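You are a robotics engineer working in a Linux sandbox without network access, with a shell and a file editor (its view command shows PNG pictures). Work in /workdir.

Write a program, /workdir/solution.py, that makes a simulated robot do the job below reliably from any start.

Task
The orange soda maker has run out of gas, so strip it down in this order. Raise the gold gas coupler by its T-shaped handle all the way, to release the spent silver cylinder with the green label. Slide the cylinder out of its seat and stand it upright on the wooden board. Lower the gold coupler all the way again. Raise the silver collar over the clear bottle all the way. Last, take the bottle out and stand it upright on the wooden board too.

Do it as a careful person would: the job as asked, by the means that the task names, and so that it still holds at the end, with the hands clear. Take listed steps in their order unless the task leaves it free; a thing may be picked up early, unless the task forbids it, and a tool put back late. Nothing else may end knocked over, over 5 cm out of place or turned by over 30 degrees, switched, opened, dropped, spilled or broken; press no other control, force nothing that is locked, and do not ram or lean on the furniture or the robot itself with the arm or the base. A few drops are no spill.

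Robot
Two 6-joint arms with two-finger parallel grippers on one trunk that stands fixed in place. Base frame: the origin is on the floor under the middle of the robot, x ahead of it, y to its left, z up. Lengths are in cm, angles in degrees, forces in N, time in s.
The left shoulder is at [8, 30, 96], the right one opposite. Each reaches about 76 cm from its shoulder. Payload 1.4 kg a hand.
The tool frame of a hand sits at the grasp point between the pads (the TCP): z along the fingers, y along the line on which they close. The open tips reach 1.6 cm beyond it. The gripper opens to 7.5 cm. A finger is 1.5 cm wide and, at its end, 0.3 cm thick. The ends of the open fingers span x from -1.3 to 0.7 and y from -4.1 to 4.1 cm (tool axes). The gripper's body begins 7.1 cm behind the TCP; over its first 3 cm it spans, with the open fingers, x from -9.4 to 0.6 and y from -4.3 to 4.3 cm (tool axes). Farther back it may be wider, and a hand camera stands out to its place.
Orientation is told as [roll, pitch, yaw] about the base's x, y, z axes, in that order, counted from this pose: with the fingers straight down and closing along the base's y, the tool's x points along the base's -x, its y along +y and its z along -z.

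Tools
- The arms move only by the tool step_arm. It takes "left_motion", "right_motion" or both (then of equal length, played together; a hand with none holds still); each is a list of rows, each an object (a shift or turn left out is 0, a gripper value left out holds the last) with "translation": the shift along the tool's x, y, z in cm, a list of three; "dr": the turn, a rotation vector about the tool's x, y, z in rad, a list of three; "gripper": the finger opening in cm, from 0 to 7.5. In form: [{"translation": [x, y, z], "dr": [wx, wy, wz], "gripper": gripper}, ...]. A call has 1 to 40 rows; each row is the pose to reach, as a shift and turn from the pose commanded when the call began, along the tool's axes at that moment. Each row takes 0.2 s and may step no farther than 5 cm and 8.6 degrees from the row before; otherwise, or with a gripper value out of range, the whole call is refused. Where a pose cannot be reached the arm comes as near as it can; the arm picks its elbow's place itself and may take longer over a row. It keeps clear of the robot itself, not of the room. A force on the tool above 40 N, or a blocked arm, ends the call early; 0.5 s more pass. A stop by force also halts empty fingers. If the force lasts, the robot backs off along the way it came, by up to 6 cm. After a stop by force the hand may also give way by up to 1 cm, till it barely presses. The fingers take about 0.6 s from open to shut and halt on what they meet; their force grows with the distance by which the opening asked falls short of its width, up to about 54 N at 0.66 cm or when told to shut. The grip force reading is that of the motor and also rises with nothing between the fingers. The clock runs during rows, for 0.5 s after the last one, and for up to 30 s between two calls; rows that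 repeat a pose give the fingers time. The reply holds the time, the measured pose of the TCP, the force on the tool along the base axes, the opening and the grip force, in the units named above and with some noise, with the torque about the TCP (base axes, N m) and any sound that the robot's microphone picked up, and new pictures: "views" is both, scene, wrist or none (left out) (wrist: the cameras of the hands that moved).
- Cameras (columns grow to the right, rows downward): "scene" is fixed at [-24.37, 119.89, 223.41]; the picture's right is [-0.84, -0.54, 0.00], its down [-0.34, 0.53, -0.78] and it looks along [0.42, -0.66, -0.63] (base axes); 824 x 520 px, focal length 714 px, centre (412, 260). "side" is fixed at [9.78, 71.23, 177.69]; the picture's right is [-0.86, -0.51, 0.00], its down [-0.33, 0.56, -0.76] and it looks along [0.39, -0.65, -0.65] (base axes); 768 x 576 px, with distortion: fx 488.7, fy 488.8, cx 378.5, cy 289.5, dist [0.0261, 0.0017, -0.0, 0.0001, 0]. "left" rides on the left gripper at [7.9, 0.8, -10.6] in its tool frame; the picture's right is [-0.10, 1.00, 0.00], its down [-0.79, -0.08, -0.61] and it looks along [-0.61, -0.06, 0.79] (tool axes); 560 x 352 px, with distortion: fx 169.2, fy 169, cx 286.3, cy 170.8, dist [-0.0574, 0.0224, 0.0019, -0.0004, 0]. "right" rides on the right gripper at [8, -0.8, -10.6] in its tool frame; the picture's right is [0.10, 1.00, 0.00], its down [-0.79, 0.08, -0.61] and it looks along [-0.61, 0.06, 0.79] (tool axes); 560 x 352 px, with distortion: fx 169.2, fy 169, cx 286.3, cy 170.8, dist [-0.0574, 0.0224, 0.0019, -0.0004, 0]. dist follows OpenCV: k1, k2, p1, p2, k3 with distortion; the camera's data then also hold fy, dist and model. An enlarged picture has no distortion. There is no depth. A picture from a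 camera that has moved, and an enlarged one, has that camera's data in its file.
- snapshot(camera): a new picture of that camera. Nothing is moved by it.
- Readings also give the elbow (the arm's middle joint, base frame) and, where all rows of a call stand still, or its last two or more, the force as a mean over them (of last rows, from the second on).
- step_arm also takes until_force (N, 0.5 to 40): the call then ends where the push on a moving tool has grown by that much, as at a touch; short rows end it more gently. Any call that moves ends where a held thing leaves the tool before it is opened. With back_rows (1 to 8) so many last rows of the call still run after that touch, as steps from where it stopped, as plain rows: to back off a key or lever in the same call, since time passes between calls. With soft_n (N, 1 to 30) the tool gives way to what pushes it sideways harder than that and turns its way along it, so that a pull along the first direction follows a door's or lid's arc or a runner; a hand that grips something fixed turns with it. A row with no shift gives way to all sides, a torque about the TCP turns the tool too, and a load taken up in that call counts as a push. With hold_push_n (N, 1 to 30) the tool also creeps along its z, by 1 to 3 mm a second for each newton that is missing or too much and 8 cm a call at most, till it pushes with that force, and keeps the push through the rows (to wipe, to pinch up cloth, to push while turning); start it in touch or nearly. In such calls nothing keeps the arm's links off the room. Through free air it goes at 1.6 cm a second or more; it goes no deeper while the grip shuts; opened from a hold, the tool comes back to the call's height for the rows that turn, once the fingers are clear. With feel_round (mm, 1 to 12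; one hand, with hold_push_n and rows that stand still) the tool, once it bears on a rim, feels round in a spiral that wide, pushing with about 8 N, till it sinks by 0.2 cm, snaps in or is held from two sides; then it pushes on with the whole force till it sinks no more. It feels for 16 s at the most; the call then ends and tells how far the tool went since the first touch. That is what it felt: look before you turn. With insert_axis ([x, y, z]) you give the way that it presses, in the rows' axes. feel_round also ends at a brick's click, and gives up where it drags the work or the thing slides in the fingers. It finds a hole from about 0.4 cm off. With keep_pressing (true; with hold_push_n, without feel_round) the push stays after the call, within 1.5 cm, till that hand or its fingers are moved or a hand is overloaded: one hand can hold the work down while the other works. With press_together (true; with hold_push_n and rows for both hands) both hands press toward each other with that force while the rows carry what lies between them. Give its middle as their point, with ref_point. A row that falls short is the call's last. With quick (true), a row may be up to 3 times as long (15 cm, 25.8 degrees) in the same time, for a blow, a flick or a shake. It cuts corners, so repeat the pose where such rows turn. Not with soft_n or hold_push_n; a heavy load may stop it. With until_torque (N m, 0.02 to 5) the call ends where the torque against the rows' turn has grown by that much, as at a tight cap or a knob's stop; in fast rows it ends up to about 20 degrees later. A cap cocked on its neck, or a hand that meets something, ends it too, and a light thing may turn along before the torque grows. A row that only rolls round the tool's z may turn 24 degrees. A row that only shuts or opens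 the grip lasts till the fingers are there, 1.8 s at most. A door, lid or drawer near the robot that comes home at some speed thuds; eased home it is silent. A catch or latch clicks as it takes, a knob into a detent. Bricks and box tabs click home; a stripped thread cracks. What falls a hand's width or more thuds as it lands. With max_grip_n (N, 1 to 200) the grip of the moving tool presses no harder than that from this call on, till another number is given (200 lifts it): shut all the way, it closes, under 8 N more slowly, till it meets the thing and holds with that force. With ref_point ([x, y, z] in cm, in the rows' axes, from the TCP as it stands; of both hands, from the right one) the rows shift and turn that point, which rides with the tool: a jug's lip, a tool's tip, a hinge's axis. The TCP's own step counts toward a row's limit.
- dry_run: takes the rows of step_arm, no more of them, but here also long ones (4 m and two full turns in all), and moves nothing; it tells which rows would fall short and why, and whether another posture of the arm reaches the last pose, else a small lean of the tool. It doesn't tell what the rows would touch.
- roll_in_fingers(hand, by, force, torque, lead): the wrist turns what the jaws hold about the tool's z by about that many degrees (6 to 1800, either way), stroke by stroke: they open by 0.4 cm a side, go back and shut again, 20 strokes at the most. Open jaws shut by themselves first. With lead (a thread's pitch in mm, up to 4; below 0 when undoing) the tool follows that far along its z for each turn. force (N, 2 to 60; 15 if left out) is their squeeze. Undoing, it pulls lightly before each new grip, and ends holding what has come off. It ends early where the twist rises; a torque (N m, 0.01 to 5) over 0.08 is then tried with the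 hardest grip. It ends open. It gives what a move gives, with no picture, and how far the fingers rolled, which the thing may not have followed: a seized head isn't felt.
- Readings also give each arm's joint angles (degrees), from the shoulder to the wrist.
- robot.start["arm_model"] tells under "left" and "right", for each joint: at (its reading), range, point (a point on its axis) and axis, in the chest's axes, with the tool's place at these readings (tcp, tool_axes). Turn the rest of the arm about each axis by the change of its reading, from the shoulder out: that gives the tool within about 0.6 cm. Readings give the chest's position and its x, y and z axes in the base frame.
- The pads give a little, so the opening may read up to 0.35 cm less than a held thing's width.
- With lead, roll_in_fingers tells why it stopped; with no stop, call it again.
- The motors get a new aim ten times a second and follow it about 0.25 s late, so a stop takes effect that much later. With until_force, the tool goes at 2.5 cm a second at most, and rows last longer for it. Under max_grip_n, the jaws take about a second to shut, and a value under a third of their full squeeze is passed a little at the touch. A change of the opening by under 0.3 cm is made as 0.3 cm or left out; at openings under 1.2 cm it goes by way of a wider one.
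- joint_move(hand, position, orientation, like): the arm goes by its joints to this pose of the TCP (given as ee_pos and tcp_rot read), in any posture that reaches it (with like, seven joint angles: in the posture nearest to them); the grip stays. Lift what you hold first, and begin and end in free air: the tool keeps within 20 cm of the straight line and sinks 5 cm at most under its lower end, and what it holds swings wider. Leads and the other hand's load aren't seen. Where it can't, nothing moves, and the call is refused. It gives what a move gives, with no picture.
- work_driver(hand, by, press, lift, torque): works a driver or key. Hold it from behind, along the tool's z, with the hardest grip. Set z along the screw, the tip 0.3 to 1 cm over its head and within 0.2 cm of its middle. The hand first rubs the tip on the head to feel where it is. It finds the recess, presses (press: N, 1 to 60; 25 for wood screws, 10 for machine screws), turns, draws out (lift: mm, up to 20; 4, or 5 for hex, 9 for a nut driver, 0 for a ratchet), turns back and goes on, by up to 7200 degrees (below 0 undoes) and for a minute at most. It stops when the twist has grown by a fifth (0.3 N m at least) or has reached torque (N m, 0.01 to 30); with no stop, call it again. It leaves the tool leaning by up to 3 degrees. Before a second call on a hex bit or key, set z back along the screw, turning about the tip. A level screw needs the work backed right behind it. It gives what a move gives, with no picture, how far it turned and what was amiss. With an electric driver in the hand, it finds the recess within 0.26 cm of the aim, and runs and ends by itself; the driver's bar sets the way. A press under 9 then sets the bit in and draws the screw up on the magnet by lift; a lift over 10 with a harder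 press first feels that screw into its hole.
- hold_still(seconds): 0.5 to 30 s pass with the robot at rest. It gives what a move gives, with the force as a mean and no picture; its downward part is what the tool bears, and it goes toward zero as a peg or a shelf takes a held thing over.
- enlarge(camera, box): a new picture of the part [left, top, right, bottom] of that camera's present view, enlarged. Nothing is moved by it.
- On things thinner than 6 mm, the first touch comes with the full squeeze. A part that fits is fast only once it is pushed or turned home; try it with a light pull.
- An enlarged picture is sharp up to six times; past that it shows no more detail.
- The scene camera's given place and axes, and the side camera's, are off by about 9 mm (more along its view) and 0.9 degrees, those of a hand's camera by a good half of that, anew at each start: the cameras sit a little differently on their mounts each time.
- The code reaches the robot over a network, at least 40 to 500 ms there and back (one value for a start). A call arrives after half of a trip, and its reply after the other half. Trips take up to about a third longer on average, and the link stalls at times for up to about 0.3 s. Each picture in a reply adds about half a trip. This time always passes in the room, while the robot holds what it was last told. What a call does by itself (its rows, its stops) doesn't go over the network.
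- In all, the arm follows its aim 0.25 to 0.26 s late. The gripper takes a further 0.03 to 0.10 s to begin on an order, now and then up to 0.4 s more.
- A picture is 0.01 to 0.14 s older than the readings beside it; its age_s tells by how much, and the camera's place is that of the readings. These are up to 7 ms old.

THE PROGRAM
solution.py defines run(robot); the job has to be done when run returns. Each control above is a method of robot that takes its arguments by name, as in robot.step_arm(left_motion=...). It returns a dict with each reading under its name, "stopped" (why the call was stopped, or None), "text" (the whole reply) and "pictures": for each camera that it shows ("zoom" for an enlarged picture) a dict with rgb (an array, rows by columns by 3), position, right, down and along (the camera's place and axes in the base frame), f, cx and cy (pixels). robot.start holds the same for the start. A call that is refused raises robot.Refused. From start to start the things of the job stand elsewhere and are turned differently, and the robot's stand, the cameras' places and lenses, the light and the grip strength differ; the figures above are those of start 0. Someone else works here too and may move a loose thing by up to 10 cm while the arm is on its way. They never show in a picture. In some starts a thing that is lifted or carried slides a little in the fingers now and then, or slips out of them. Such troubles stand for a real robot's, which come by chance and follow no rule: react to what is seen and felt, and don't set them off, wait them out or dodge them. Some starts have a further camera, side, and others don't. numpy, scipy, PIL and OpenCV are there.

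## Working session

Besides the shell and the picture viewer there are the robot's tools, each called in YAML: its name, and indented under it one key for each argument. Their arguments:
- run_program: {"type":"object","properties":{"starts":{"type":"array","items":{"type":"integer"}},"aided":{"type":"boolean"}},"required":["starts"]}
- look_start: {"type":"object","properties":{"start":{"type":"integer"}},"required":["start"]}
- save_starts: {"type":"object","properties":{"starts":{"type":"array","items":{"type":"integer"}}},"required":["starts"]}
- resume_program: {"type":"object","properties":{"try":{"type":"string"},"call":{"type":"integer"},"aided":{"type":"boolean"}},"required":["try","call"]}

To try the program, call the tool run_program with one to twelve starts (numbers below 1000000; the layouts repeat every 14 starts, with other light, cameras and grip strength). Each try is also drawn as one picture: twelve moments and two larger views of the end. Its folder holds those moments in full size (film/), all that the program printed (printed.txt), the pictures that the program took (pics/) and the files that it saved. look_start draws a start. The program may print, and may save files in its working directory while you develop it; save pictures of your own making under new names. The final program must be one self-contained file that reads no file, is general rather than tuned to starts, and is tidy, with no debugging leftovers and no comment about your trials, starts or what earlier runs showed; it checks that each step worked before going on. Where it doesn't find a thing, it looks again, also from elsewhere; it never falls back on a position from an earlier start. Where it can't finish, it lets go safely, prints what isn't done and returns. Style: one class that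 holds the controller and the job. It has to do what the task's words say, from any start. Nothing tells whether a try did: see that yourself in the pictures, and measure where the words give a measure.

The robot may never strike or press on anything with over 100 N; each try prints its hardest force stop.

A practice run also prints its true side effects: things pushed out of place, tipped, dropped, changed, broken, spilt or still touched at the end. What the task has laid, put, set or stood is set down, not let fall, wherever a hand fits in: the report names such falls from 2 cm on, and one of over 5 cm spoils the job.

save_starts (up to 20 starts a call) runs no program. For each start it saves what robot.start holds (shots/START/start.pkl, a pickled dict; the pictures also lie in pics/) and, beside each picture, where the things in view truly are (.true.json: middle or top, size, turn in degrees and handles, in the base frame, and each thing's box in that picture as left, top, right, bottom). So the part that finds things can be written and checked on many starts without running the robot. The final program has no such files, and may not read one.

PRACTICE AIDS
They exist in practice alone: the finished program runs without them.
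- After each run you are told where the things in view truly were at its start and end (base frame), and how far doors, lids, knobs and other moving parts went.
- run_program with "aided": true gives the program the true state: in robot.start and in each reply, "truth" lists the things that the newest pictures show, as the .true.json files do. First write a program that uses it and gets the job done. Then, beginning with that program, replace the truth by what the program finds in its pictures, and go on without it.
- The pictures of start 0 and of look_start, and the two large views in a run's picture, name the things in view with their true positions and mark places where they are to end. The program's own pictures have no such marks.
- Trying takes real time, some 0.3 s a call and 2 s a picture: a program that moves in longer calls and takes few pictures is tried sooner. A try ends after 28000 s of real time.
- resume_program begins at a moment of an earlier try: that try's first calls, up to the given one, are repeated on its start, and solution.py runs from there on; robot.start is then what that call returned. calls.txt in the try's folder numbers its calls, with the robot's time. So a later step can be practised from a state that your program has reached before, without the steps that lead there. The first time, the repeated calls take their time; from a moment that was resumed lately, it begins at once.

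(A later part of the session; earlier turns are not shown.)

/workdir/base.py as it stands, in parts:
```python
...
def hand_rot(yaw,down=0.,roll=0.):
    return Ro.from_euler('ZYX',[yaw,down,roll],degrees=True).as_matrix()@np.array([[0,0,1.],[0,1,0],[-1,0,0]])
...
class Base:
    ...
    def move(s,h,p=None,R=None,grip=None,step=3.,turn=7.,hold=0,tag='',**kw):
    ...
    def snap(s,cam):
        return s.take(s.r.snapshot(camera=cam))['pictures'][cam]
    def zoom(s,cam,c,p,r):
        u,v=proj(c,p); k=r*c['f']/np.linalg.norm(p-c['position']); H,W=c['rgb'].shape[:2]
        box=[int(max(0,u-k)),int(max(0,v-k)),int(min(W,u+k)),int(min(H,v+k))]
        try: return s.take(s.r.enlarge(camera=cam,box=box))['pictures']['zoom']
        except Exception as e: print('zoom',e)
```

View /workdir/a.png

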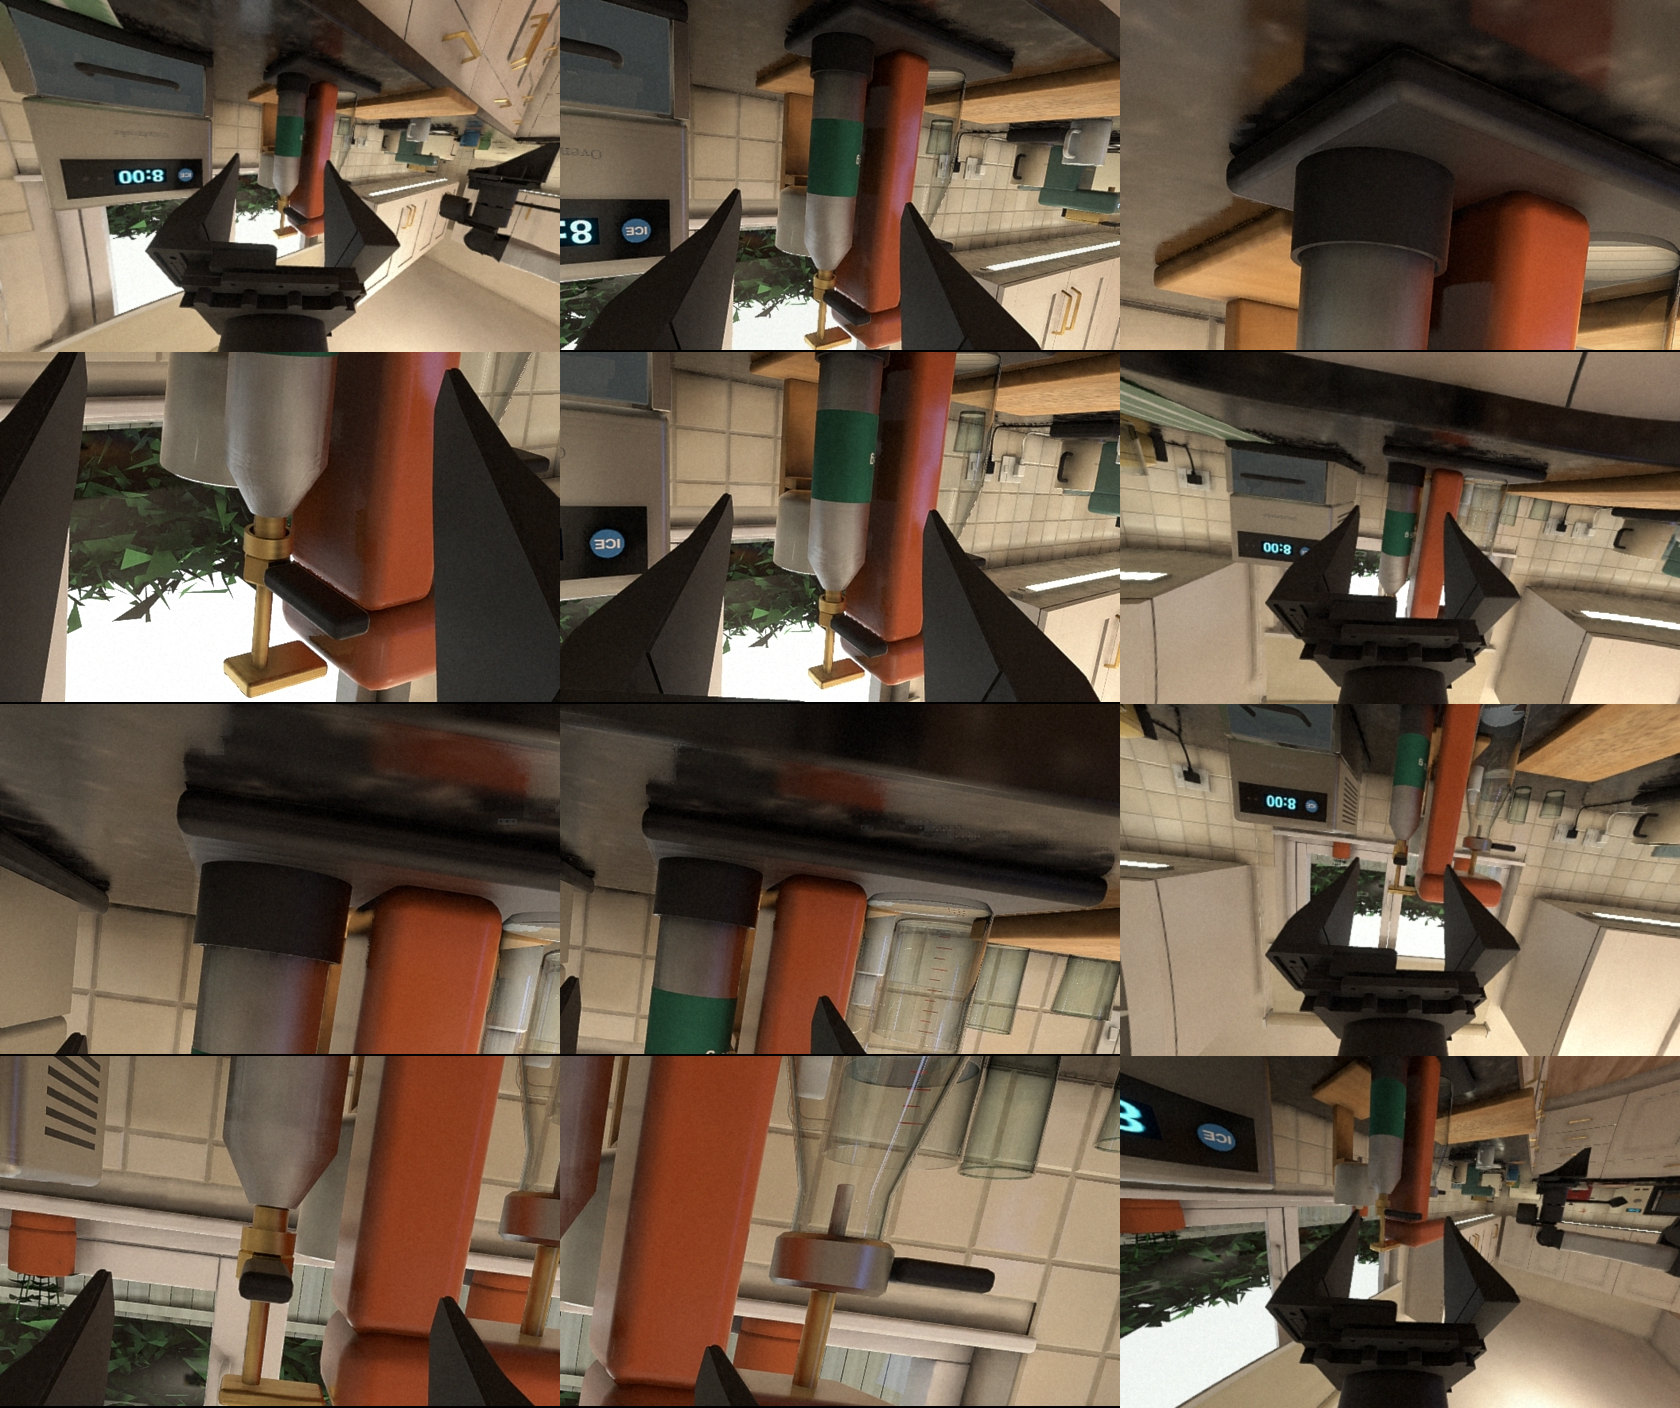

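View /workdir/b.png

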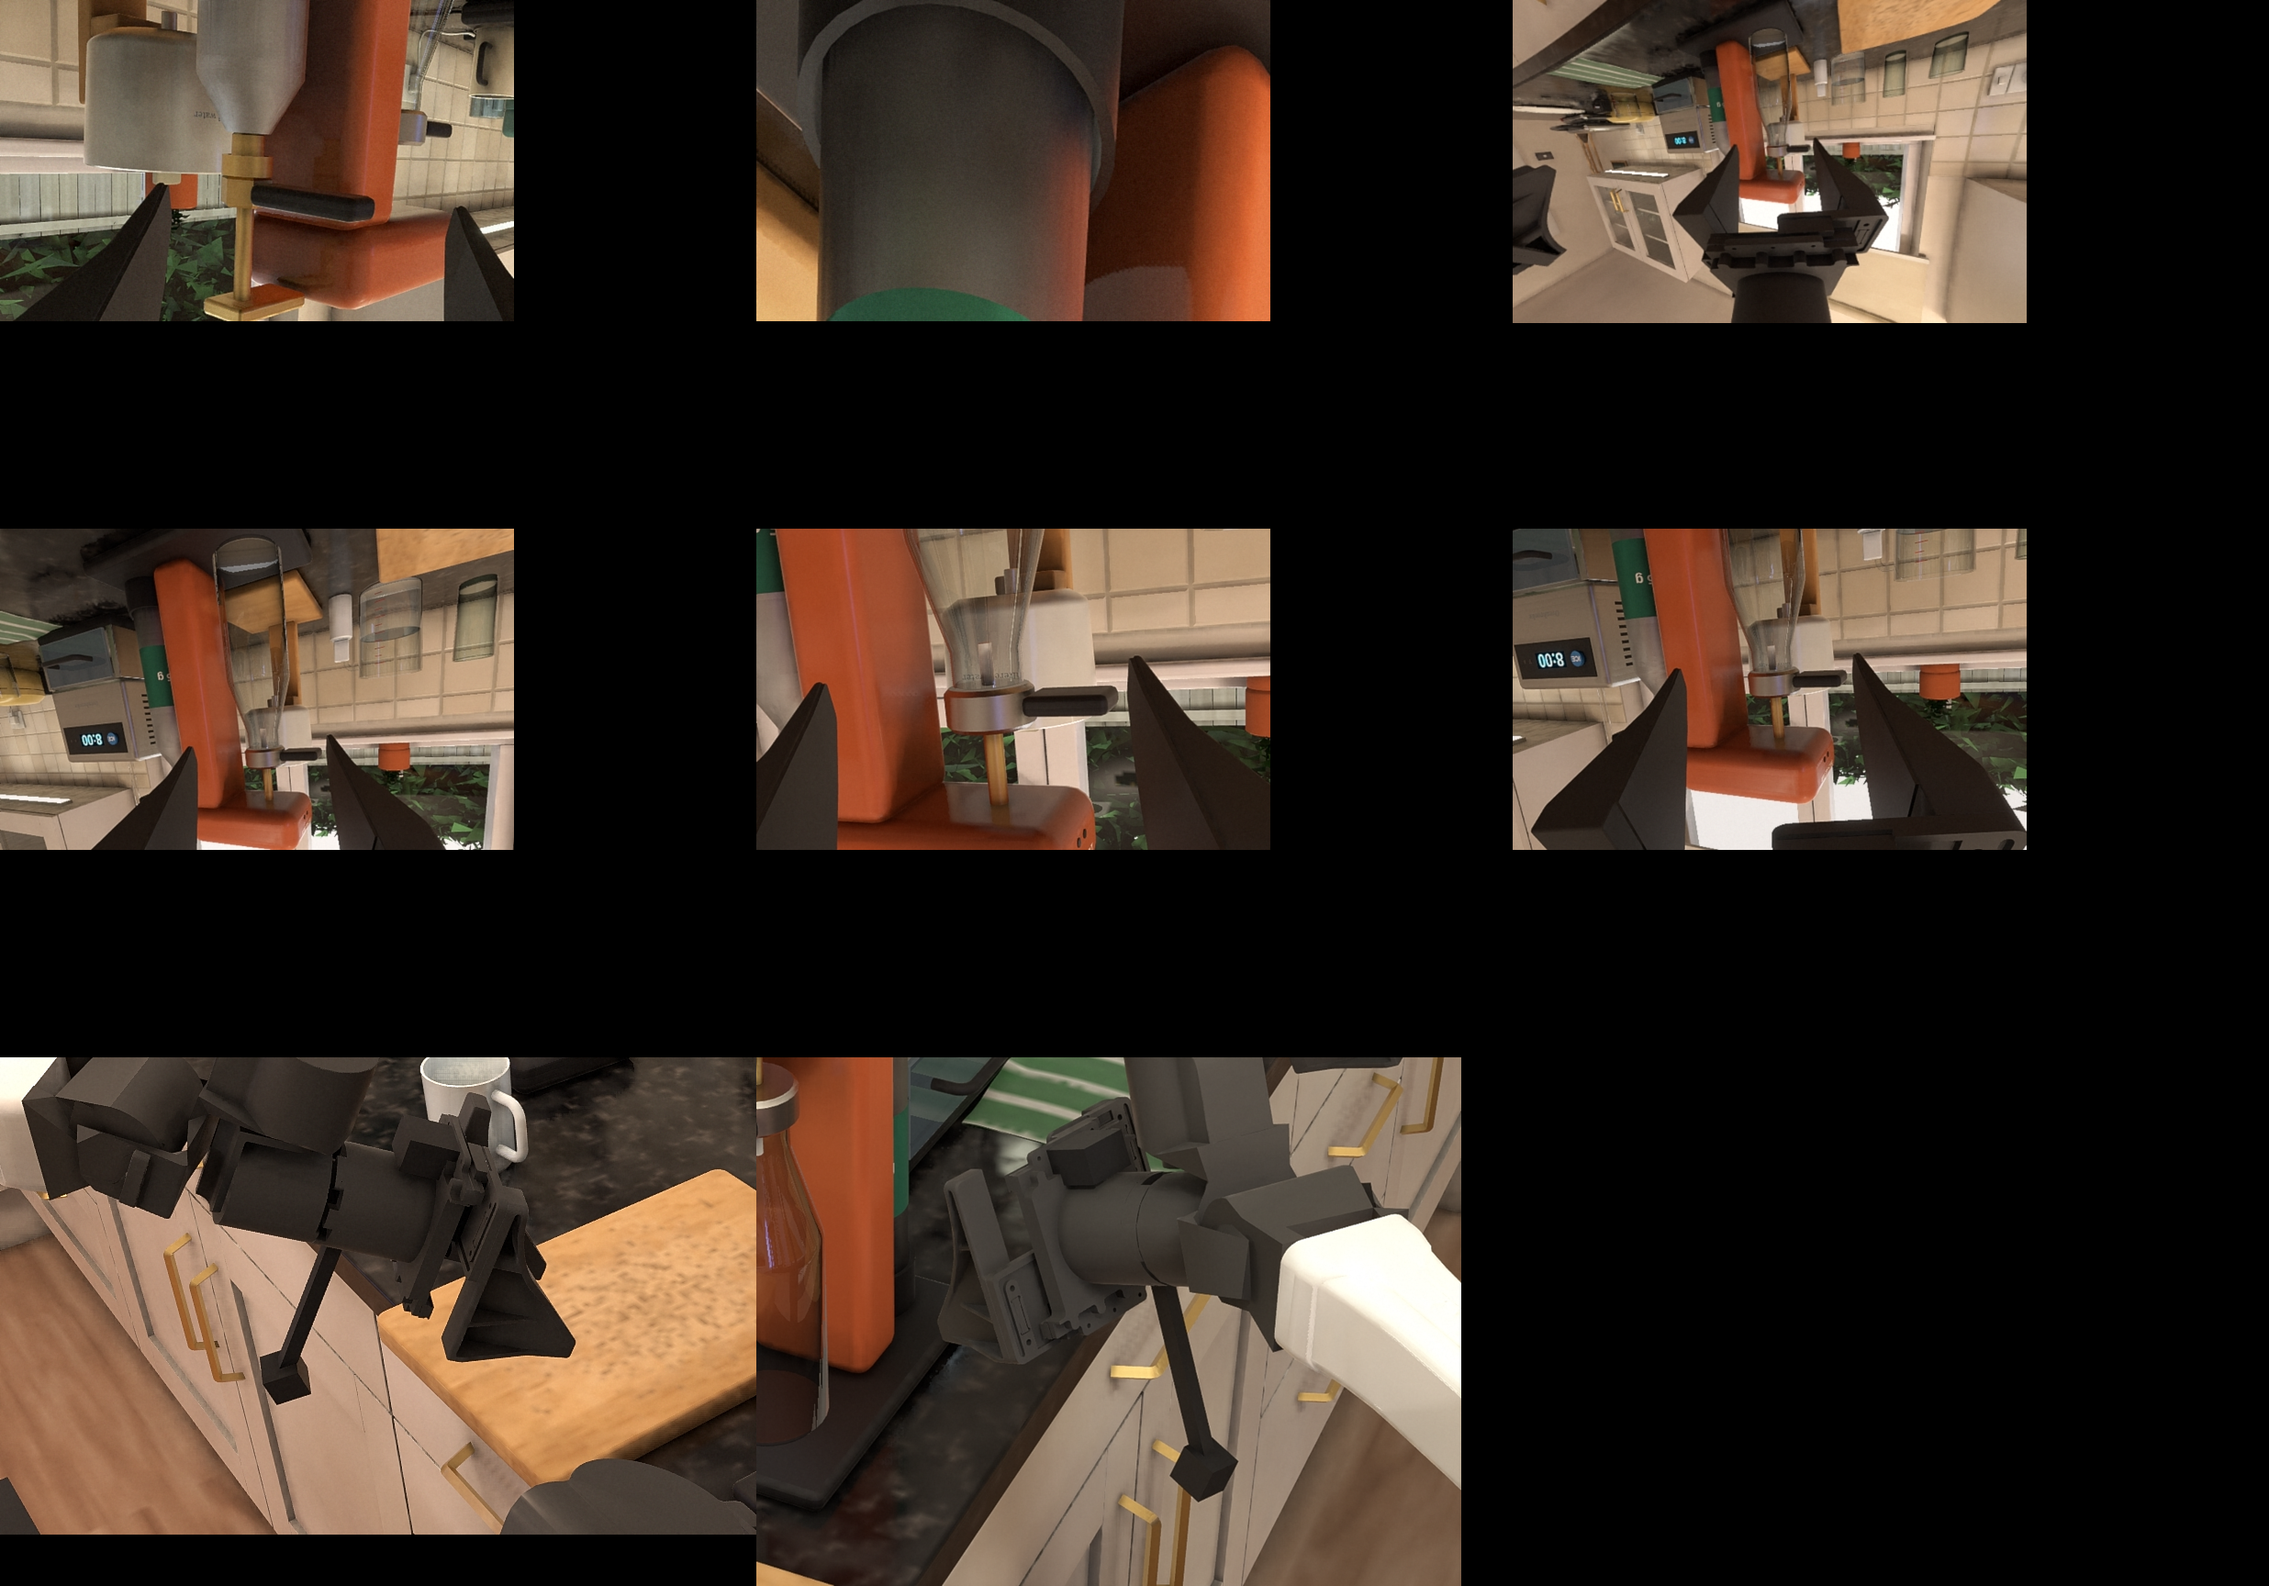

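```bash
cd /workdir; cat > geo.py <<'E'
import numpy as np, cv2, json, glob, os
from scipy.spatial import ConvexHull
from scipy.spatial.transform import Rotation as Ro
from scipy.ndimage import map_coordinates
np.set_printoptions(precision=2,suppress=True,linewidth=170)
def load(f):
    c=json.load(open(f[:-4]+'.json')); c['rgb']=cv2.imread(f)[:,:,::-1].copy()
    for k in('position','right','down','along'): c[k]=np.array(c[k])
    return c
def pix(c,Pc):
    x=Pc[:,:2]/np.maximum(Pc[:,2:],.5)
    if 'dist' in c:
        k1,k2,p1,p2,k3=c['dist']; r=(x**2).sum(1); a,b=x.T; g=1+k1*r+k2*r*r+k3*r**3
        x=np.c_[a*g+2*p1*a*b+p2*(r+2*a*a),b*g+p1*(r+2*b*b)+2*p2*a*b]
    return x*[c['f'],c.get('fy',c['f'])]+[c['cx'],c['cy']]
def rbox(lo,hi,r,n=4):
    lo,hi=np.array(lo,float),np.array(hi,float)
    d=np.array([[i,j,n-i-j] for i in range(n+1) for j in range(n+1-i)],float); d=np.sin(d/n*np.pi/2); d/=np.linalg.norm(d,axis=1)[:,None]
    return np.vstack([(lo+hi)/2+s*((hi-lo)/2-r+r*d) for s in np.array([[a,b,c] for a in(-1,1) for b in(-1,1) for c in(-1,1)])])
def lathe(y,prof,n=36):
    a=np.arange(n)*2*np.pi/n
    return np.vstack([np.c_[r*np.cos(a),y+r*np.sin(a),np.full(n,z)] for r,z in prof])
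G=dict(cx=4.5,cy0=-4.6,cy1=1.,cr=1.,cz1=31.5,hx=5.5,hy0=-5.,hy1=11.5,hz0=31.,hr=1.8,cupr=3.4,cuph=5.6,l0=10.,l1=17.5,sh=22.5,nz=26.2,nr=1.1,vr=.9,sr=1.25,s0=27.8,s1=29.,
 tx0=-8.5,tx1=-1.4,tw=1.1,tz0=29.1,tz1=30.5,tr=.4,kr=2.6,k0=24.4,k1=26.8,ux=1.8,uy0=8.8,uy1=13.6,uz0=24.7,uz1=25.9,br=3.95,bs=15.,bn=21.5,bnr=1.7,px=1.7,py0=-10.5,py1=-4.5,pz0=37.,pz1=38.)
def model(g,cup=0,col=0):
    return dict(
    column=rbox([-g['cx'],g['cy0'],1.6],[g['cx'],g['cy1'],g['cz1']],g['cr']),
    head=rbox([-g['hx'],g['hy0'],g['hz0']],[g['hx'],g['hy1'],37],g['hr']),
    base=rbox([-7,-12.5,0],[7,12.5,1.6],.5),
    cup=lathe(-8.5,[(g['cupr'],1.6),(g['cupr'],g['cuph'])]),
    label=lathe(-8.5,[(2.92,g['l0']),(2.92,g['l1'])]),
    cyl=lathe(-8.5,[(2.9,g['l1']),(2.9,g['sh']),(g['nr'],g['nz'])]),
    valve=lathe(-8.5,[(g['vr'],g['nz']),(g['vr'],28.8)]),
    sleeve=lathe(-8.5,[(g['sr'],g['s0']+cup),(g['sr'],g['s1']+cup)]),
    tab=rbox([g['tx0'],-8.5-g['tw'],g['tz0']+cup],[g['tx1'],-8.5+g['tw'],g['tz1']+cup],g['tr']),
    collar=lathe(6.2,[(g['kr']-.2,g['k0']+col),(g['kr'],g['k0']+.3+col),(g['kr'],g['k1']-.3+col),(g['kr']-.2,g['k1']+col)]),
    ctab=rbox([-g['ux'],g['uy0'],g['uz0']+col],[g['ux'],g['uy1'],g['uz1']+col],g['tr']),
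    bottle=lathe(6.2,[(g['br'],1.6),(g['br'],g['bs']),(g['bnr'],g['bn'])]),
    neck=lathe(6.2,[(g['bnr'],g['bn']),(g['bnr'],24.1)]),
    plate=rbox([-g['px'],g['py0'],g['pz0']],[g['px'],g['py1'],g['pz1']],.2))
def camframe(c,m,e):
    R=np.array([c['right'],c['down'],c['along']])@Ro.from_rotvec(e[3:]).as_matrix().T
    return R,c['position']+e[:3]-m
def overlay(c,m,e,M,k=2,flip=False):
    R,t=camframe(c,m,e); im=cv2.resize(c['rgb'],None,fx=k,fy=k,interpolation=cv2.INTER_CUBIC)
    im=(255*(im/255)**.7).astype(np.uint8)
    for n,V in M.items():
        Pc=(V-t)@R.T; h=ConvexHull(Pc[:,:2]/Pc[:,2:]).vertices
        L=np.vstack([np.linspace(Pc[a],Pc[b],12) for a,b in zip(h,np.roll(h,-1))])
        cv2.polylines(im,[((pix(c,L)*k-.5)*16).clip(-1e6,1e6).astype(np.int32)],True,(0,255,255),1,cv2.LINE_AA,4)
    return im[::-1,::-1] if flip else im
def save(f,ims,cols=2):
    h=max(i.shape[0] for i in ims);w=max(i.shape[1] for i in ims)
    W=np.zeros((h*((len(ims)+cols-1)//cols),w*cols,3),np.uint8)
    for k,i in enumerate(ims): W[k//cols*h:k//cols*h+i.shape[0],k%cols*w:k%cols*w+i.shape[1]]=i
    cv2.imwrite(f,W[:,:,::-1])
if __name__=='__main__':
    M=model(G); z=np.zeros(6)
    save('a.png',[overlay(load(f'runs/003_start2/pics/{n}.png'),np.array([63,-9,91.]),z,M,1.4,True) for n in('006_zoom','016_right','028_zoom','014_zoom')]+[overlay(load(f'runs/002_start1/pics/{n}.png'),np.array([58,-9,91.]),z,M,1) for n in('001_zoom','005_zoom')])
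E
python3 geo.py
```

```text
(no output)
```

View /workdir/a.png

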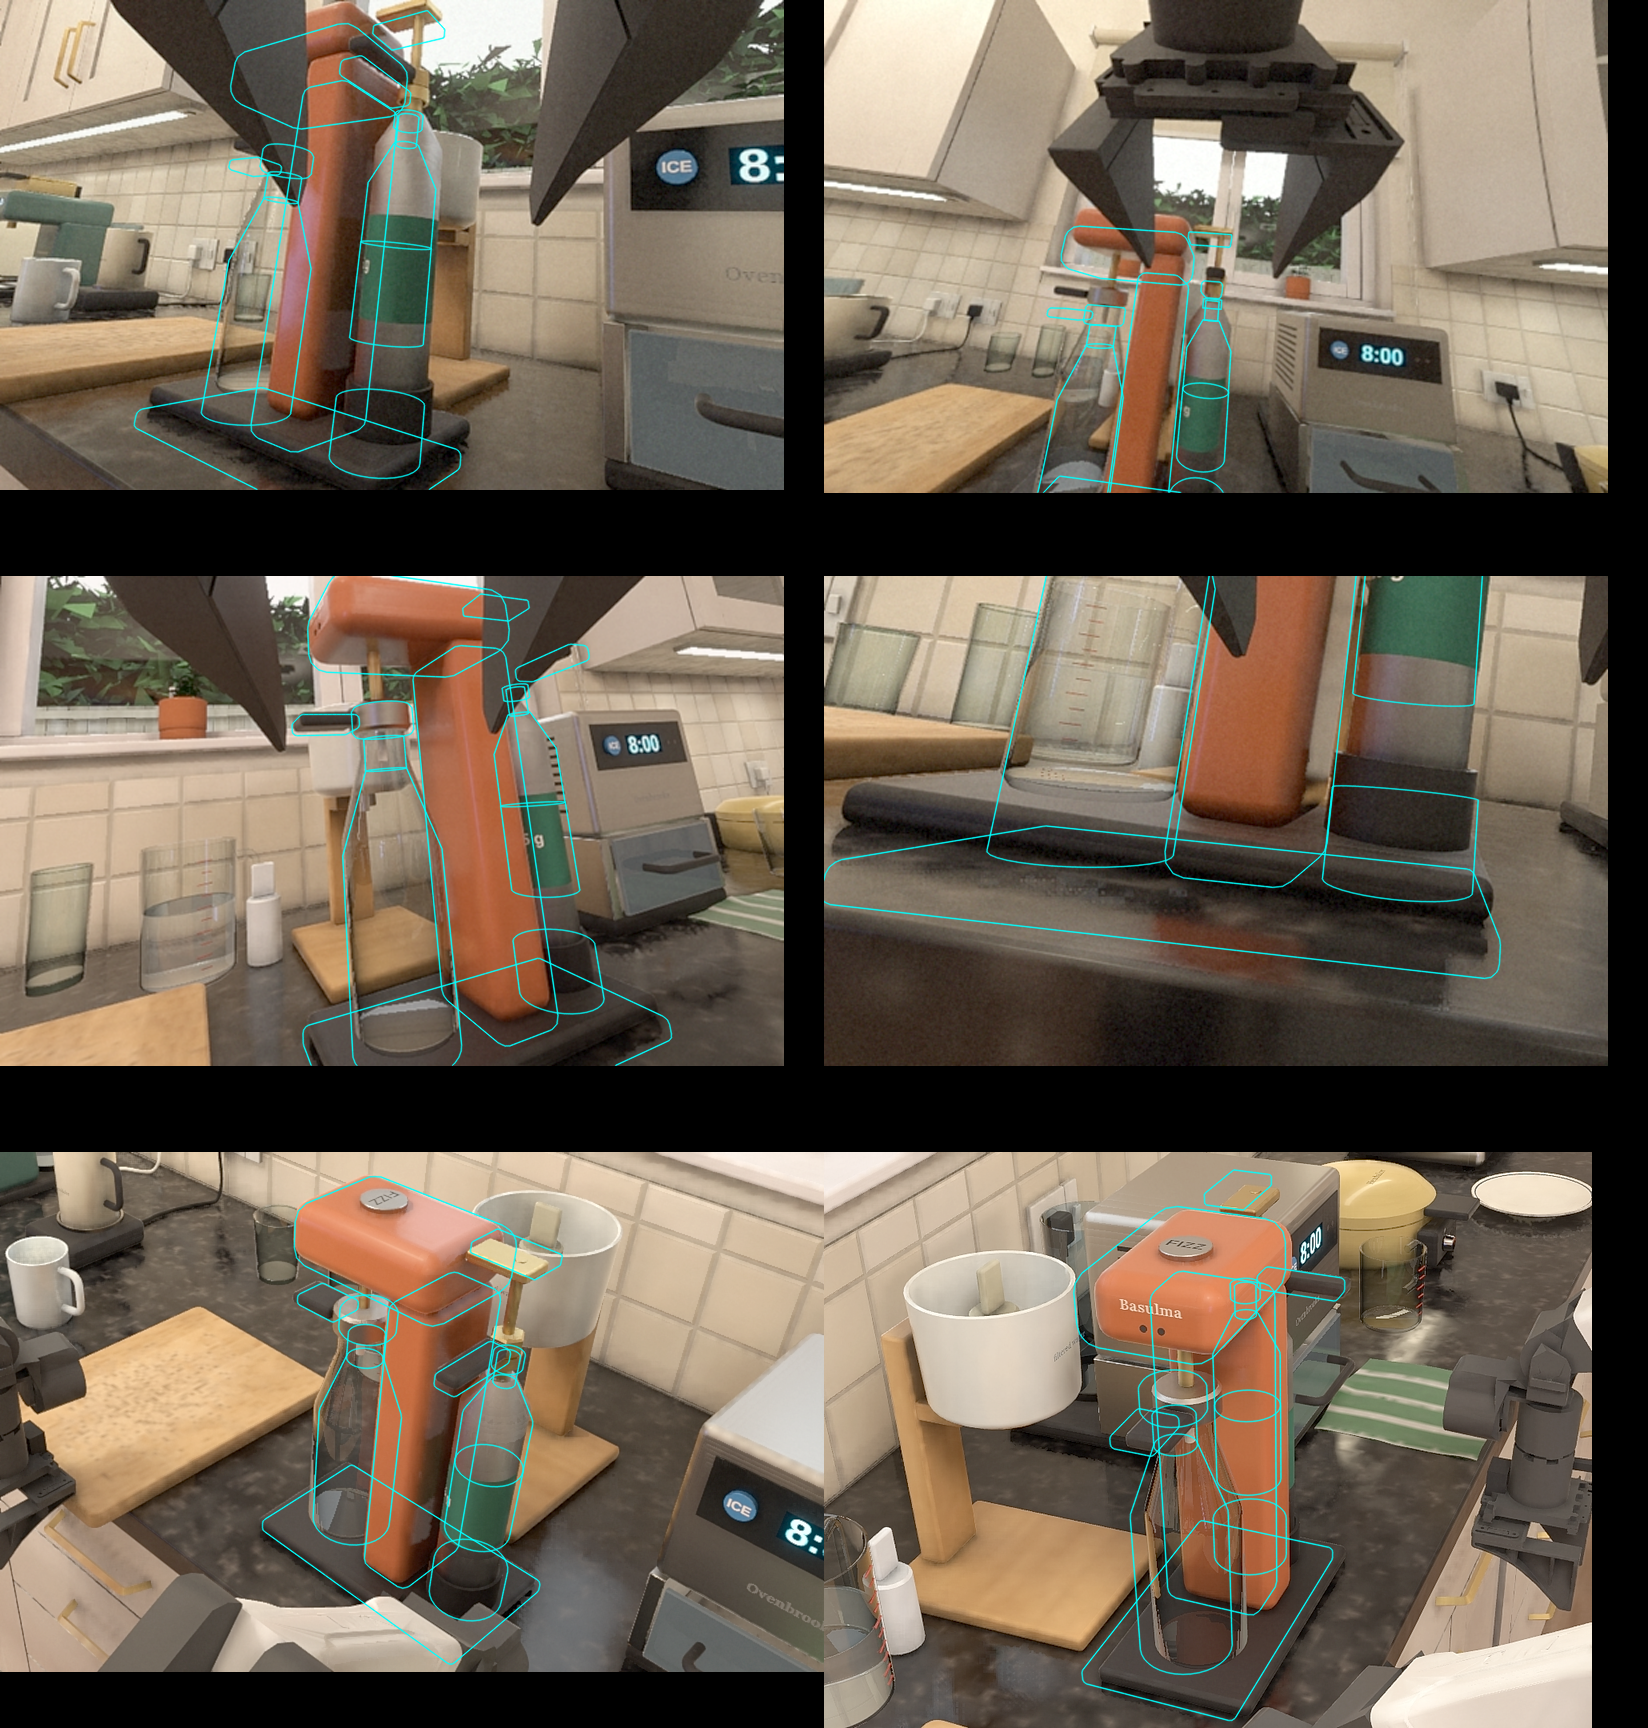

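```bash
cd /workdir; cat > job.py <<'E'
def run(robot):
    s=Base(robot); m=np.array(s.T['soda maker']['centre']); m[2]=91
    for cam in('scene','side'):
        if cam in robot.start['pictures']: s.zoom(cam,robot.start['pictures'][cam],m+[0,0,19],22)
    for h,y in(('right',-30),('left',30)):
        s.move(h,[30,y,100]); s.move(h,[33,y,112],hand_rot(0,40))
    def look(h,p,yaw,dn,z):
        s.move(h,m+p,hand_rot(yaw,dn)); c=s.snap(h)
        for q,r in z: s.zoom(h,c,m+q,r)
    look('right',[-16,-20,26],35,20,[([0,-5,19],24),([0,-8,30],9)])
    look('right',[-20,-6,26],5,20,[([0,0,19],24),([0,-8,30],9),([0,7,23],9)])
    look('right',[-14,-18,15],35,10,[([0,-8,6],9)])
    look('right',[-8,-22,29],55,10,[([0,-8,28],8)])
    s.move('right',[35,-30,115],hand_rot(0,25))
    look('left',[-20,12,26],-20,20,[([0,0,19],24),([0,8,24],9)])
    look('left',[-10,18,26],-50,20,[([0,0,19],24),([0,8,24],9)])
E
cat base.py job.py > solution.py
```

```text
(no output)
```

run_program:
  starts: [1,5,8]
  aided: true

```text
start 1: the program ran to its end; ended at 36 s after 30 calls; force stops 0; side effects: none; picture: runs/004_start1/film.png
truly, at the start (base frame, cm): gas coupler middle [55.7, -17.5, 121.3], slid to -0.0 (shut 0.0, open 5.2); gas cylinder middle [58.0, -17.5, 106.2], turned 180.0 degrees; wooden board middle [56.6, 26.9, 92.1], turned 179.0 degrees; soda maker collar middle [58.0, -1.6, 116.6], slid to 4.5 (shut 0.0, open 4.5); soda bottle middle [58.0, -2.8, 103.8], turned 180.0 degrees; dish cloth middle [53.2, -53.2, 91.1], its own corners [[43.8, -43.4, 91.1], [43.3, -62.1, 91.1], [62.1, -62.7, 91.1], [62.6, -44.1, 91.1]], 100% lying open; cutlery drawer middle [65.7, 23.0, 77.1], slid to 0.0 (shut 0.0, open 41.0); candle drawer middle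 [65.4, -42.0, 76.9], slid to 0.0 (shut 0.0, open 41.0); ice drawer middle [68.0, -43.0, 95.5], slid to 0.0 (shut 0.0, open 14.0); soda maker middle [58.0, -9.0, 109.5], turned 180.0 degrees; ice button middle [62.5, -37.0, 113.0], slid to -0.0 (shut 0.0, open 0.2); milk jug middle [60.3, 52.1, 96.0], turned -80.0 degrees; wrapping drawer middle [65.7, 23.0, 61.2], slid to 0.0 (shut 0.0, open 41.0)
truly, at the end (base frame, cm): gas coupler middle [55.7, -17.5, 121.3], slid to -0.0 (shut 0.0, open 5.2); gas cylinder middle [58.0, -17.5, 106.2], turned 180.0 degrees; wooden board middle [56.6, 26.9, 92.1], turned 179.0 degrees; soda maker collar middle [58.0, -1.6, 116.6], slid to 4.5 (shut 0.0, open 4.5); soda bottle middle [58.0, -2.8, 103.8], turned 180.0 degrees; fizz button middle [58.0, -4.0, 128.3], slid to -0.0 (shut 0.0, open 0.2); soda maker middle [58.0, -9.0, 109.5], turned 180.0 degrees; ice button middle [62.5, -37.0, 113.0], slid to -0.0 (shut 0.0, open 0.2); old filter cartridge middle [78.0, -8.0, 116.9], turned -90.0 degrees; dish cloth middle [53.2, -53.2, 91.1], its own corners [[43.8, -43.4, 91.1], [43.3, -62.1, 91.1], [62.1, -62.7, 91.1], [62.6, -44.1, 91.1]], 100% lying open; water filter middle [78.5, -8.0, 106.0], turned -90.0 degrees; ice drawer middle [68.0, -43.0, 95.5], slid to 0.0 (shut 0.0, open 14.0); water jug middle [85.6, 11.2, 98.5], turned -70.0 degrees; new filter cartridge middle [84.0, 4.5, 96.7], turned -90.0 degrees; ice maker middle [79.0, -43.0, 104.5], turned -90.0 degrees
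truly, parts that move: gas coupler slides from 0 (shut) to 52 (open) mm: -0 at the start, -0 to -0 on the way, -0 at the end; soda maker collar slides from 0 (shut) to 45 (open) mm: 45 at the start, 45 to 45 on the way, 45 at the end; cutlery drawer slides from 0 (shut) to 410 (open) mm: 0 at the start, 0 to 0 on the way, 0 at the end; candle drawer slides from 0 (shut) to 410 (open) mm: 0 at the start, 0 to 0 on the way, 0 at the end; ice drawer slides from 0 (shut) to 140 (open) mm: 0 at the start, 0 to 0 on the way, 0 at the end; ice button slides from 0 (shut) to 2 (open) mm: -0 at the start, -0 to -0 on the way, -0 at the end; wrapping drawer slides from 0 (shut) to 410 (open) mm: 0 at the start, 0 to 0 on the way, 0 at the end; fizz button slides from 0 (shut) to 2 (open) mm: -0 at the start, -0 to -0 on the way, -0 at the end
           t=2.9 r p [ 29.86 -29.98  99.72] ypr [170.9  89.4 170.5] F [-3.0, 0.1, -4.1] w 7.5 0.1  
           t=5.4 r p [ 32.91 -29.95 112.33] ypr [ 0.4 39.7  0.2] F [1.2, -1.1, 4.2] w 7.5 0.1  
           t=7.3 l p [29.97 29.77 99.59] ypr [135.1  89.2 135. ] F [2.4, -1.4, -1.4] w 7.5 0.1  
           t=9.9 l p [ 32.75  30.12 112.52] ypr [-0.3 39.5 -0.3] F [2.5, 0.3, 4.8] w 7.5 0.1  
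           t=12.0 r p [ 41.75 -28.96 116.68] ypr [34.4 20.4  0.3] F [-2.6, 2.2, -3.9] w 7.5 0.1  
           t=15.8 r p [ 38.16 -15.03 117.06] ypr [ 5.8 19.2 -0.3] F [-1.8, -4.7, -5.6] w 7.5 0.0  
           t=20.3 r p [ 43.75 -27.19 106.59] ypr [34.1  9.9  0. ] F [-0.8, 1.7, 3.2] w 7.5 0.1  
           t=23.6 r p [ 50.01 -30.79 119.71] ypr [55.3 10.3 -0.1] F [-4.9, 4.6, -4.9] w 7.5 0.2  
           t=27.5 r p [ 35.38 -30.18 115.46] ypr [ 0.5 23.9  0.1] F [1.2, -1.2, 3.5] w 7.5 0.0  
           t=30.5 l p [ 37.91   3.24 116.64] ypr [-19.9  20.4   0.1] F [-1.9, 5.1, -5.0] w 7.5 0.1  
           t=34.2 l p [ 47.92   8.83 117.55] ypr [-49.8  19.2   0.5] F [-5.0, 0.1, -4.8] w 7.5 0.1

start 5: the program ran to its end; ended at 26 s after 30 calls; force stops 0; side effects: none; picture: runs/004_start5/film.png
truly, at the start (base frame, cm): gas coupler middle [60.7, -12.5, 121.3], slid to -0.0 (shut 0.0, open 5.2); gas cylinder middle [63.0, -12.5, 106.2], turned 180.0 degrees; wooden board middle [63.3, 30.1, 92.1], turned 87.0 degrees; soda maker collar middle [63.0, 3.4, 116.6], slid to 4.5 (shut 0.0, open 4.5); soda bottle middle [63.0, 2.2, 103.8], turned 180.0 degrees; dish cloth middle [58.2, -48.2, 91.1], its own corners [[48.8, -38.4, 91.1], [48.3, -57.1, 91.1], [67.1, -57.7, 91.1], [67.6, -39.1, 91.1]], 100% lying open; cutlery drawer middle [70.7, 28.0, 77.1], slid to 0.0 (shut 0.0, open 41.0); candle drawer middle [70.4, -37.0, 76.9], slid to 0.0 (shut 0.0, open 41.0); ice drawer middle [73.0, -38.0, 95.5], slid to 0.0 (shut 0.0, open 14.0); ice button middle [67.5, -32.0, 113.0], slid to -0.0 (shut 0.0, open 0.2); milk jug middle [65.3, 57.1, 96.0], turned -80.0 degrees; wrapping drawer middle [70.7, 28.0, 61.2], slid to 0.0 (shut 0.0, open 41.0);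 soda maker middle [63.0, -4.0, 109.5], turned 180.0 degrees; ice maker middle [84.0, -38.0, 104.5], turned -90.0 degrees
truly, at the end (base frame, cm): gas coupler middle [60.7, -12.5, 121.3], slid to -0.0 (shut 0.0, open 5.2); gas cylinder middle [63.0, -12.5, 106.2], turned 180.0 degrees; wooden board middle [63.3, 30.1, 92.1], turned 87.0 degrees; soda maker collar middle [63.0, 3.4, 116.6], slid to 4.5 (shut 0.0, open 4.5); soda bottle middle [63.0, 2.2, 103.8], turned 180.0 degrees; fizz button middle [63.0, 1.0, 128.3], slid to -0.0 (shut 0.0, open 0.2); soda maker middle [63.0, -4.0, 109.5], turned 180.0 degrees; ice button middle [67.5, -32.0, 113.0], slid to -0.0 (shut 0.0, open 0.2); old filter cartridge middle [83.0, -3.0, 116.9], turned -90.0 degrees; dish cloth middle [58.2, -48.2, 91.1], its own corners [[48.8, -38.4, 91.1], [48.3, -57.1, 91.1], [67.1, -57.7, 91.1], [67.6, -39.1, 91.1]], 100% lying open; water filter middle [83.5, -3.0, 106.0], turned -90.0 degrees; water jug middle [90.6, 16.2, 98.5], turned -70.0 degrees; new filter cartridge middle [89.0, 9.5, 96.7], turned -90.0 degrees; ice drawer middle [73.0, -38.0, 95.5], slid to 0.0 (shut 0.0, open 14.0)
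truly, parts that move: gas coupler slides from 0 (shut) to 52 (open) mm: -0 at the start, -0 to -0 on the way, -0 at the end; soda maker collar slides from 0 (shut) to 45 (open) mm: 45 at the start, 45 to 45 on the way, 45 at the end; cutlery drawer slides from 0 (shut) to 410 (open) mm: 0 at the start, 0 to 0 on the way, 0 at the end; candle drawer slides from 0 (shut) to 410 (open) mm: 0 at the start, 0 to 0 on the way, 0 at the end; ice drawer slides from 0 (shut) to 140 (open) mm: 0 at the start, 0 to 0 on the way, 0 at the end; ice button slides from 0 (shut) to 2 (open) mm: -0 at the start, -0 to -0 on the way, -0 at the end; wrapping drawer slides from 0 (shut) to 410 (open) mm: 0 at the start, 0 to 0 on the way, 0 at the end; fizz button slides from 0 (shut) to 2 (open) mm: -0 at the start, -0 to -0 on the way, -0 at the end
           t=2.2 r p [ 29.93 -30.07  99.66] ypr [-146.9   88.7 -147.5] F [0.2, -0.3, -2.6] w 7.5 0.0  
           t=4.4 r p [ 32.85 -29.94 112.46] ypr [ 0.1 39.5 -0.1] F [0.6, -1.6, 0.7] w 7.5 0.1  
           t=6.2 l p [30.05 30.06 99.82] ypr [-56.2  89.6 -56.3] F [3.0, -0.2, 0.9] w 7.5 0.0  
           t=8.5 l p [ 32.8   29.97 112.21] ypr [ 0.3 40.   0.3] F [0.6, -0.2, -1.1] w 7.5 0.1  
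           t=10.4 r p [ 46.72 -23.96 116.57] ypr [34.6 20.4  0.6] F [-6.5, 1.7, -5.1] w 7.5 0.0  
           t=12.6 r p [ 43.12 -10.26 117.27] ypr [ 5.4 18.8 -0.5] F [-2.4, -3.5, -4.0] w 7.5 0.1  
           t=15.1 r p [ 49.02 -21.86 106.49] ypr [34.4  9.7  0.4] F [0.3, 1.2, 3.8] w 7.5 0.0  
           t=17.4 r p [ 55.01 -25.67 119.56] ypr [55.2 10.6  0.2] F [-7.8, 2.9, -6.3] w 7.5 0.0  
           t=20.3 r p [ 35.26 -30.39 115.26] ypr [ 0.5 24.2 -0.1] F [-0.6, -2.8, -2.0] w 7.5 0.1  
           t=22.8 l p [ 42.76   8.23 116.86] ypr [-20.1  19.9  -0.3] F [-3.8, 3.8, -5.1] w 7.5 0.0  
           t=24.9 l p [ 53.18  13.66 117.65] ypr [-49.8  19.6   0.9] F [-7.3, 0.5, -5.5] w 7.5 0.1

start 8: the program ran to its end; ended at 33 s after 30 calls; force stops 0; side effects: none; picture: runs/004_start8/film.png
truly, at the start (base frame, cm): gas coupler middle [60.7, -22.5, 121.3], slid to -0.0 (shut 0.0, open 5.2); gas cylinder middle [63.0, -22.5, 106.2], turned 180.0 degrees; wooden board middle [60.6, 20.7, 92.1], turned -90.0 degrees; soda maker collar middle [63.0, -6.6, 116.6], slid to 4.5 (shut 0.0, open 4.5); soda bottle middle [63.0, -7.8, 103.8], turned 180.0 degrees; milk jug middle [65.3, 47.1, 96.0], turned -80.0 degrees; dish cloth middle [58.2, -58.2, 91.1], its own corners [[48.8, -48.4, 91.1], [48.3, -67.1, 91.1], [67.1, -67.7, 91.1], [67.6, -49.1, 91.1]], 100% lying open; cutlery drawer middle [70.7, 18.0, 77.1], slid to 0.0 (shut 0.0, open 41.0); soda maker middle [63.0, -14.0, 109.5], turned 180.0 degrees; candle drawer middle [70.4, -47.0, 76.9], slid to 0.0 (shut 0.0, open 41.0); ice drawer middle [73.0, -48.0, 95.5], slid to 0.0 (shut 0.0, open 14.0); ice button middle [67.5, -42.0, 113.0], slid to -0.0 (shut 0.0, open 0.2); wrapping drawer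 middle [70.7, 18.0, 61.2], slid to 0.0 (shut 0.0, open 41.0)
truly, at the end (base frame, cm): gas coupler middle [60.7, -22.5, 121.3], slid to -0.0 (shut 0.0, open 5.2); gas cylinder middle [63.0, -22.5, 106.2], turned 180.0 degrees; wooden board middle [60.6, 20.7, 92.1], turned -90.0 degrees; soda maker collar middle [63.0, -6.6, 116.6], slid to 4.5 (shut 0.0, open 4.5); soda bottle middle [63.0, -7.8, 103.8], turned 180.0 degrees; fizz button middle [63.0, -9.0, 128.3], slid to -0.0 (shut 0.0, open 0.2); soda maker middle [63.0, -14.0, 109.5], turned 180.0 degrees; old filter cartridge middle [83.0, -13.0, 116.9], turned -90.0 degrees; ice button middle [67.5, -42.0, 113.0], slid to -0.0 (shut 0.0, open 0.2); water filter middle [83.5, -13.0, 106.0], turned -90.0 degrees; water jug middle [90.6, 6.2, 98.5], turned -70.0 degrees; new filter cartridge middle [89.0, -0.5, 96.7], turned -90.0 degrees; dish cloth middle [58.2, -58.2, 91.1], its own corners [[48.8, -48.4, 91.1], [48.3, -67.1, 91.1], [67.1, -67.7, 91.1], [67.6, -49.1, 91.1]], 100% lying open
truly, parts that move: gas coupler slides from 0 (shut) to 52 (open) mm: -0 at the start, -0 to -0 on the way, -0 at the end; soda maker collar slides from 0 (shut) to 45 (open) mm: 45 at the start, 45 to 45 on the way, 45 at the end; cutlery drawer slides from 0 (shut) to 410 (open) mm: 0 at the start, 0 to 0 on the way, 0 at the end; candle drawer slides from 0 (shut) to 410 (open) mm: 0 at the start, 0 to 0 on the way, 0 at the end; ice drawer slides from 0 (shut) to 140 (open) mm: 0 at the start, 0 to 0 on the way, 0 at the end; ice button slides from 0 (shut) to 2 (open) mm: -0 at the start, -0 to -0 on the way, -0 at the end; wrapping drawer slides from 0 (shut) to 410 (open) mm: 0 at the start, 0 to 0 on the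 way, 0 at the end; fizz button slides from 0 (shut) to 2 (open) mm: -0 at the start, -0 to -0 on the way, -0 at the end
           t=2.8 r p [ 29.96 -29.99  99.57] ypr [167.9  89.1 167.5] F [0.5, 1.3, -1.0] w 7.5 0.0  
           t=5.2 r p [ 32.86 -29.92 112.53] ypr [ 0.6 39.6  0.2] F [-0.6, -1.7, 0.6] w 7.5 0.0  
           t=7.1 l p [30.   30.07 99.62] ypr [-156.7   89.2 -156.8] F [0.4, 0.2, -2.2] w 7.5 0.0  
           t=9.5 l p [ 32.73  30.03 112.44] ypr [-0.1 39.8  0.2] F [-0.7, -0.2, -0.3] w 7.5 0.1  
           t=11.6 r p [ 46.82 -34.01 116.85] ypr [34.6 20.1 -0.1] F [-3.9, 4.9, -5.8] w 7.5 0.0  
           t=14.8 r p [ 43.1  -20.2  117.17] ypr [ 5.6 19.5 -0. ] F [0.9, -1.4, 1.5] w 7.5 0.0  
           t=18.7 r p [ 48.73 -31.94 106.25] ypr [34.  10.3  0.5] F [-0.3, 0.9, 0.1] w 7.5 0.1  
           t=21.6 r p [ 54.97 -35.75 119.82] ypr [54.6  9.9 -1.2] F [0.7, 1.0, 1.7] w 7.5 0.0  
           t=25.2 r p [ 35.17 -30.12 115.18] ypr [ 0.6 25.   0.4] F [1.7, -1.2, 3.2] w 7.5 0.1  
           t=28.4 l p [ 43.09  -1.78 117.11] ypr [-19.6  19.8  -0. ] F [1.6, 0.1, 1.9] w 7.5 0.0  
           t=31.5 l p [ 52.91   3.65 117.32] ypr [-49.7  19.4   0.5] F [-6.6, 0.8, -5.8] w 7.5 0.0
```

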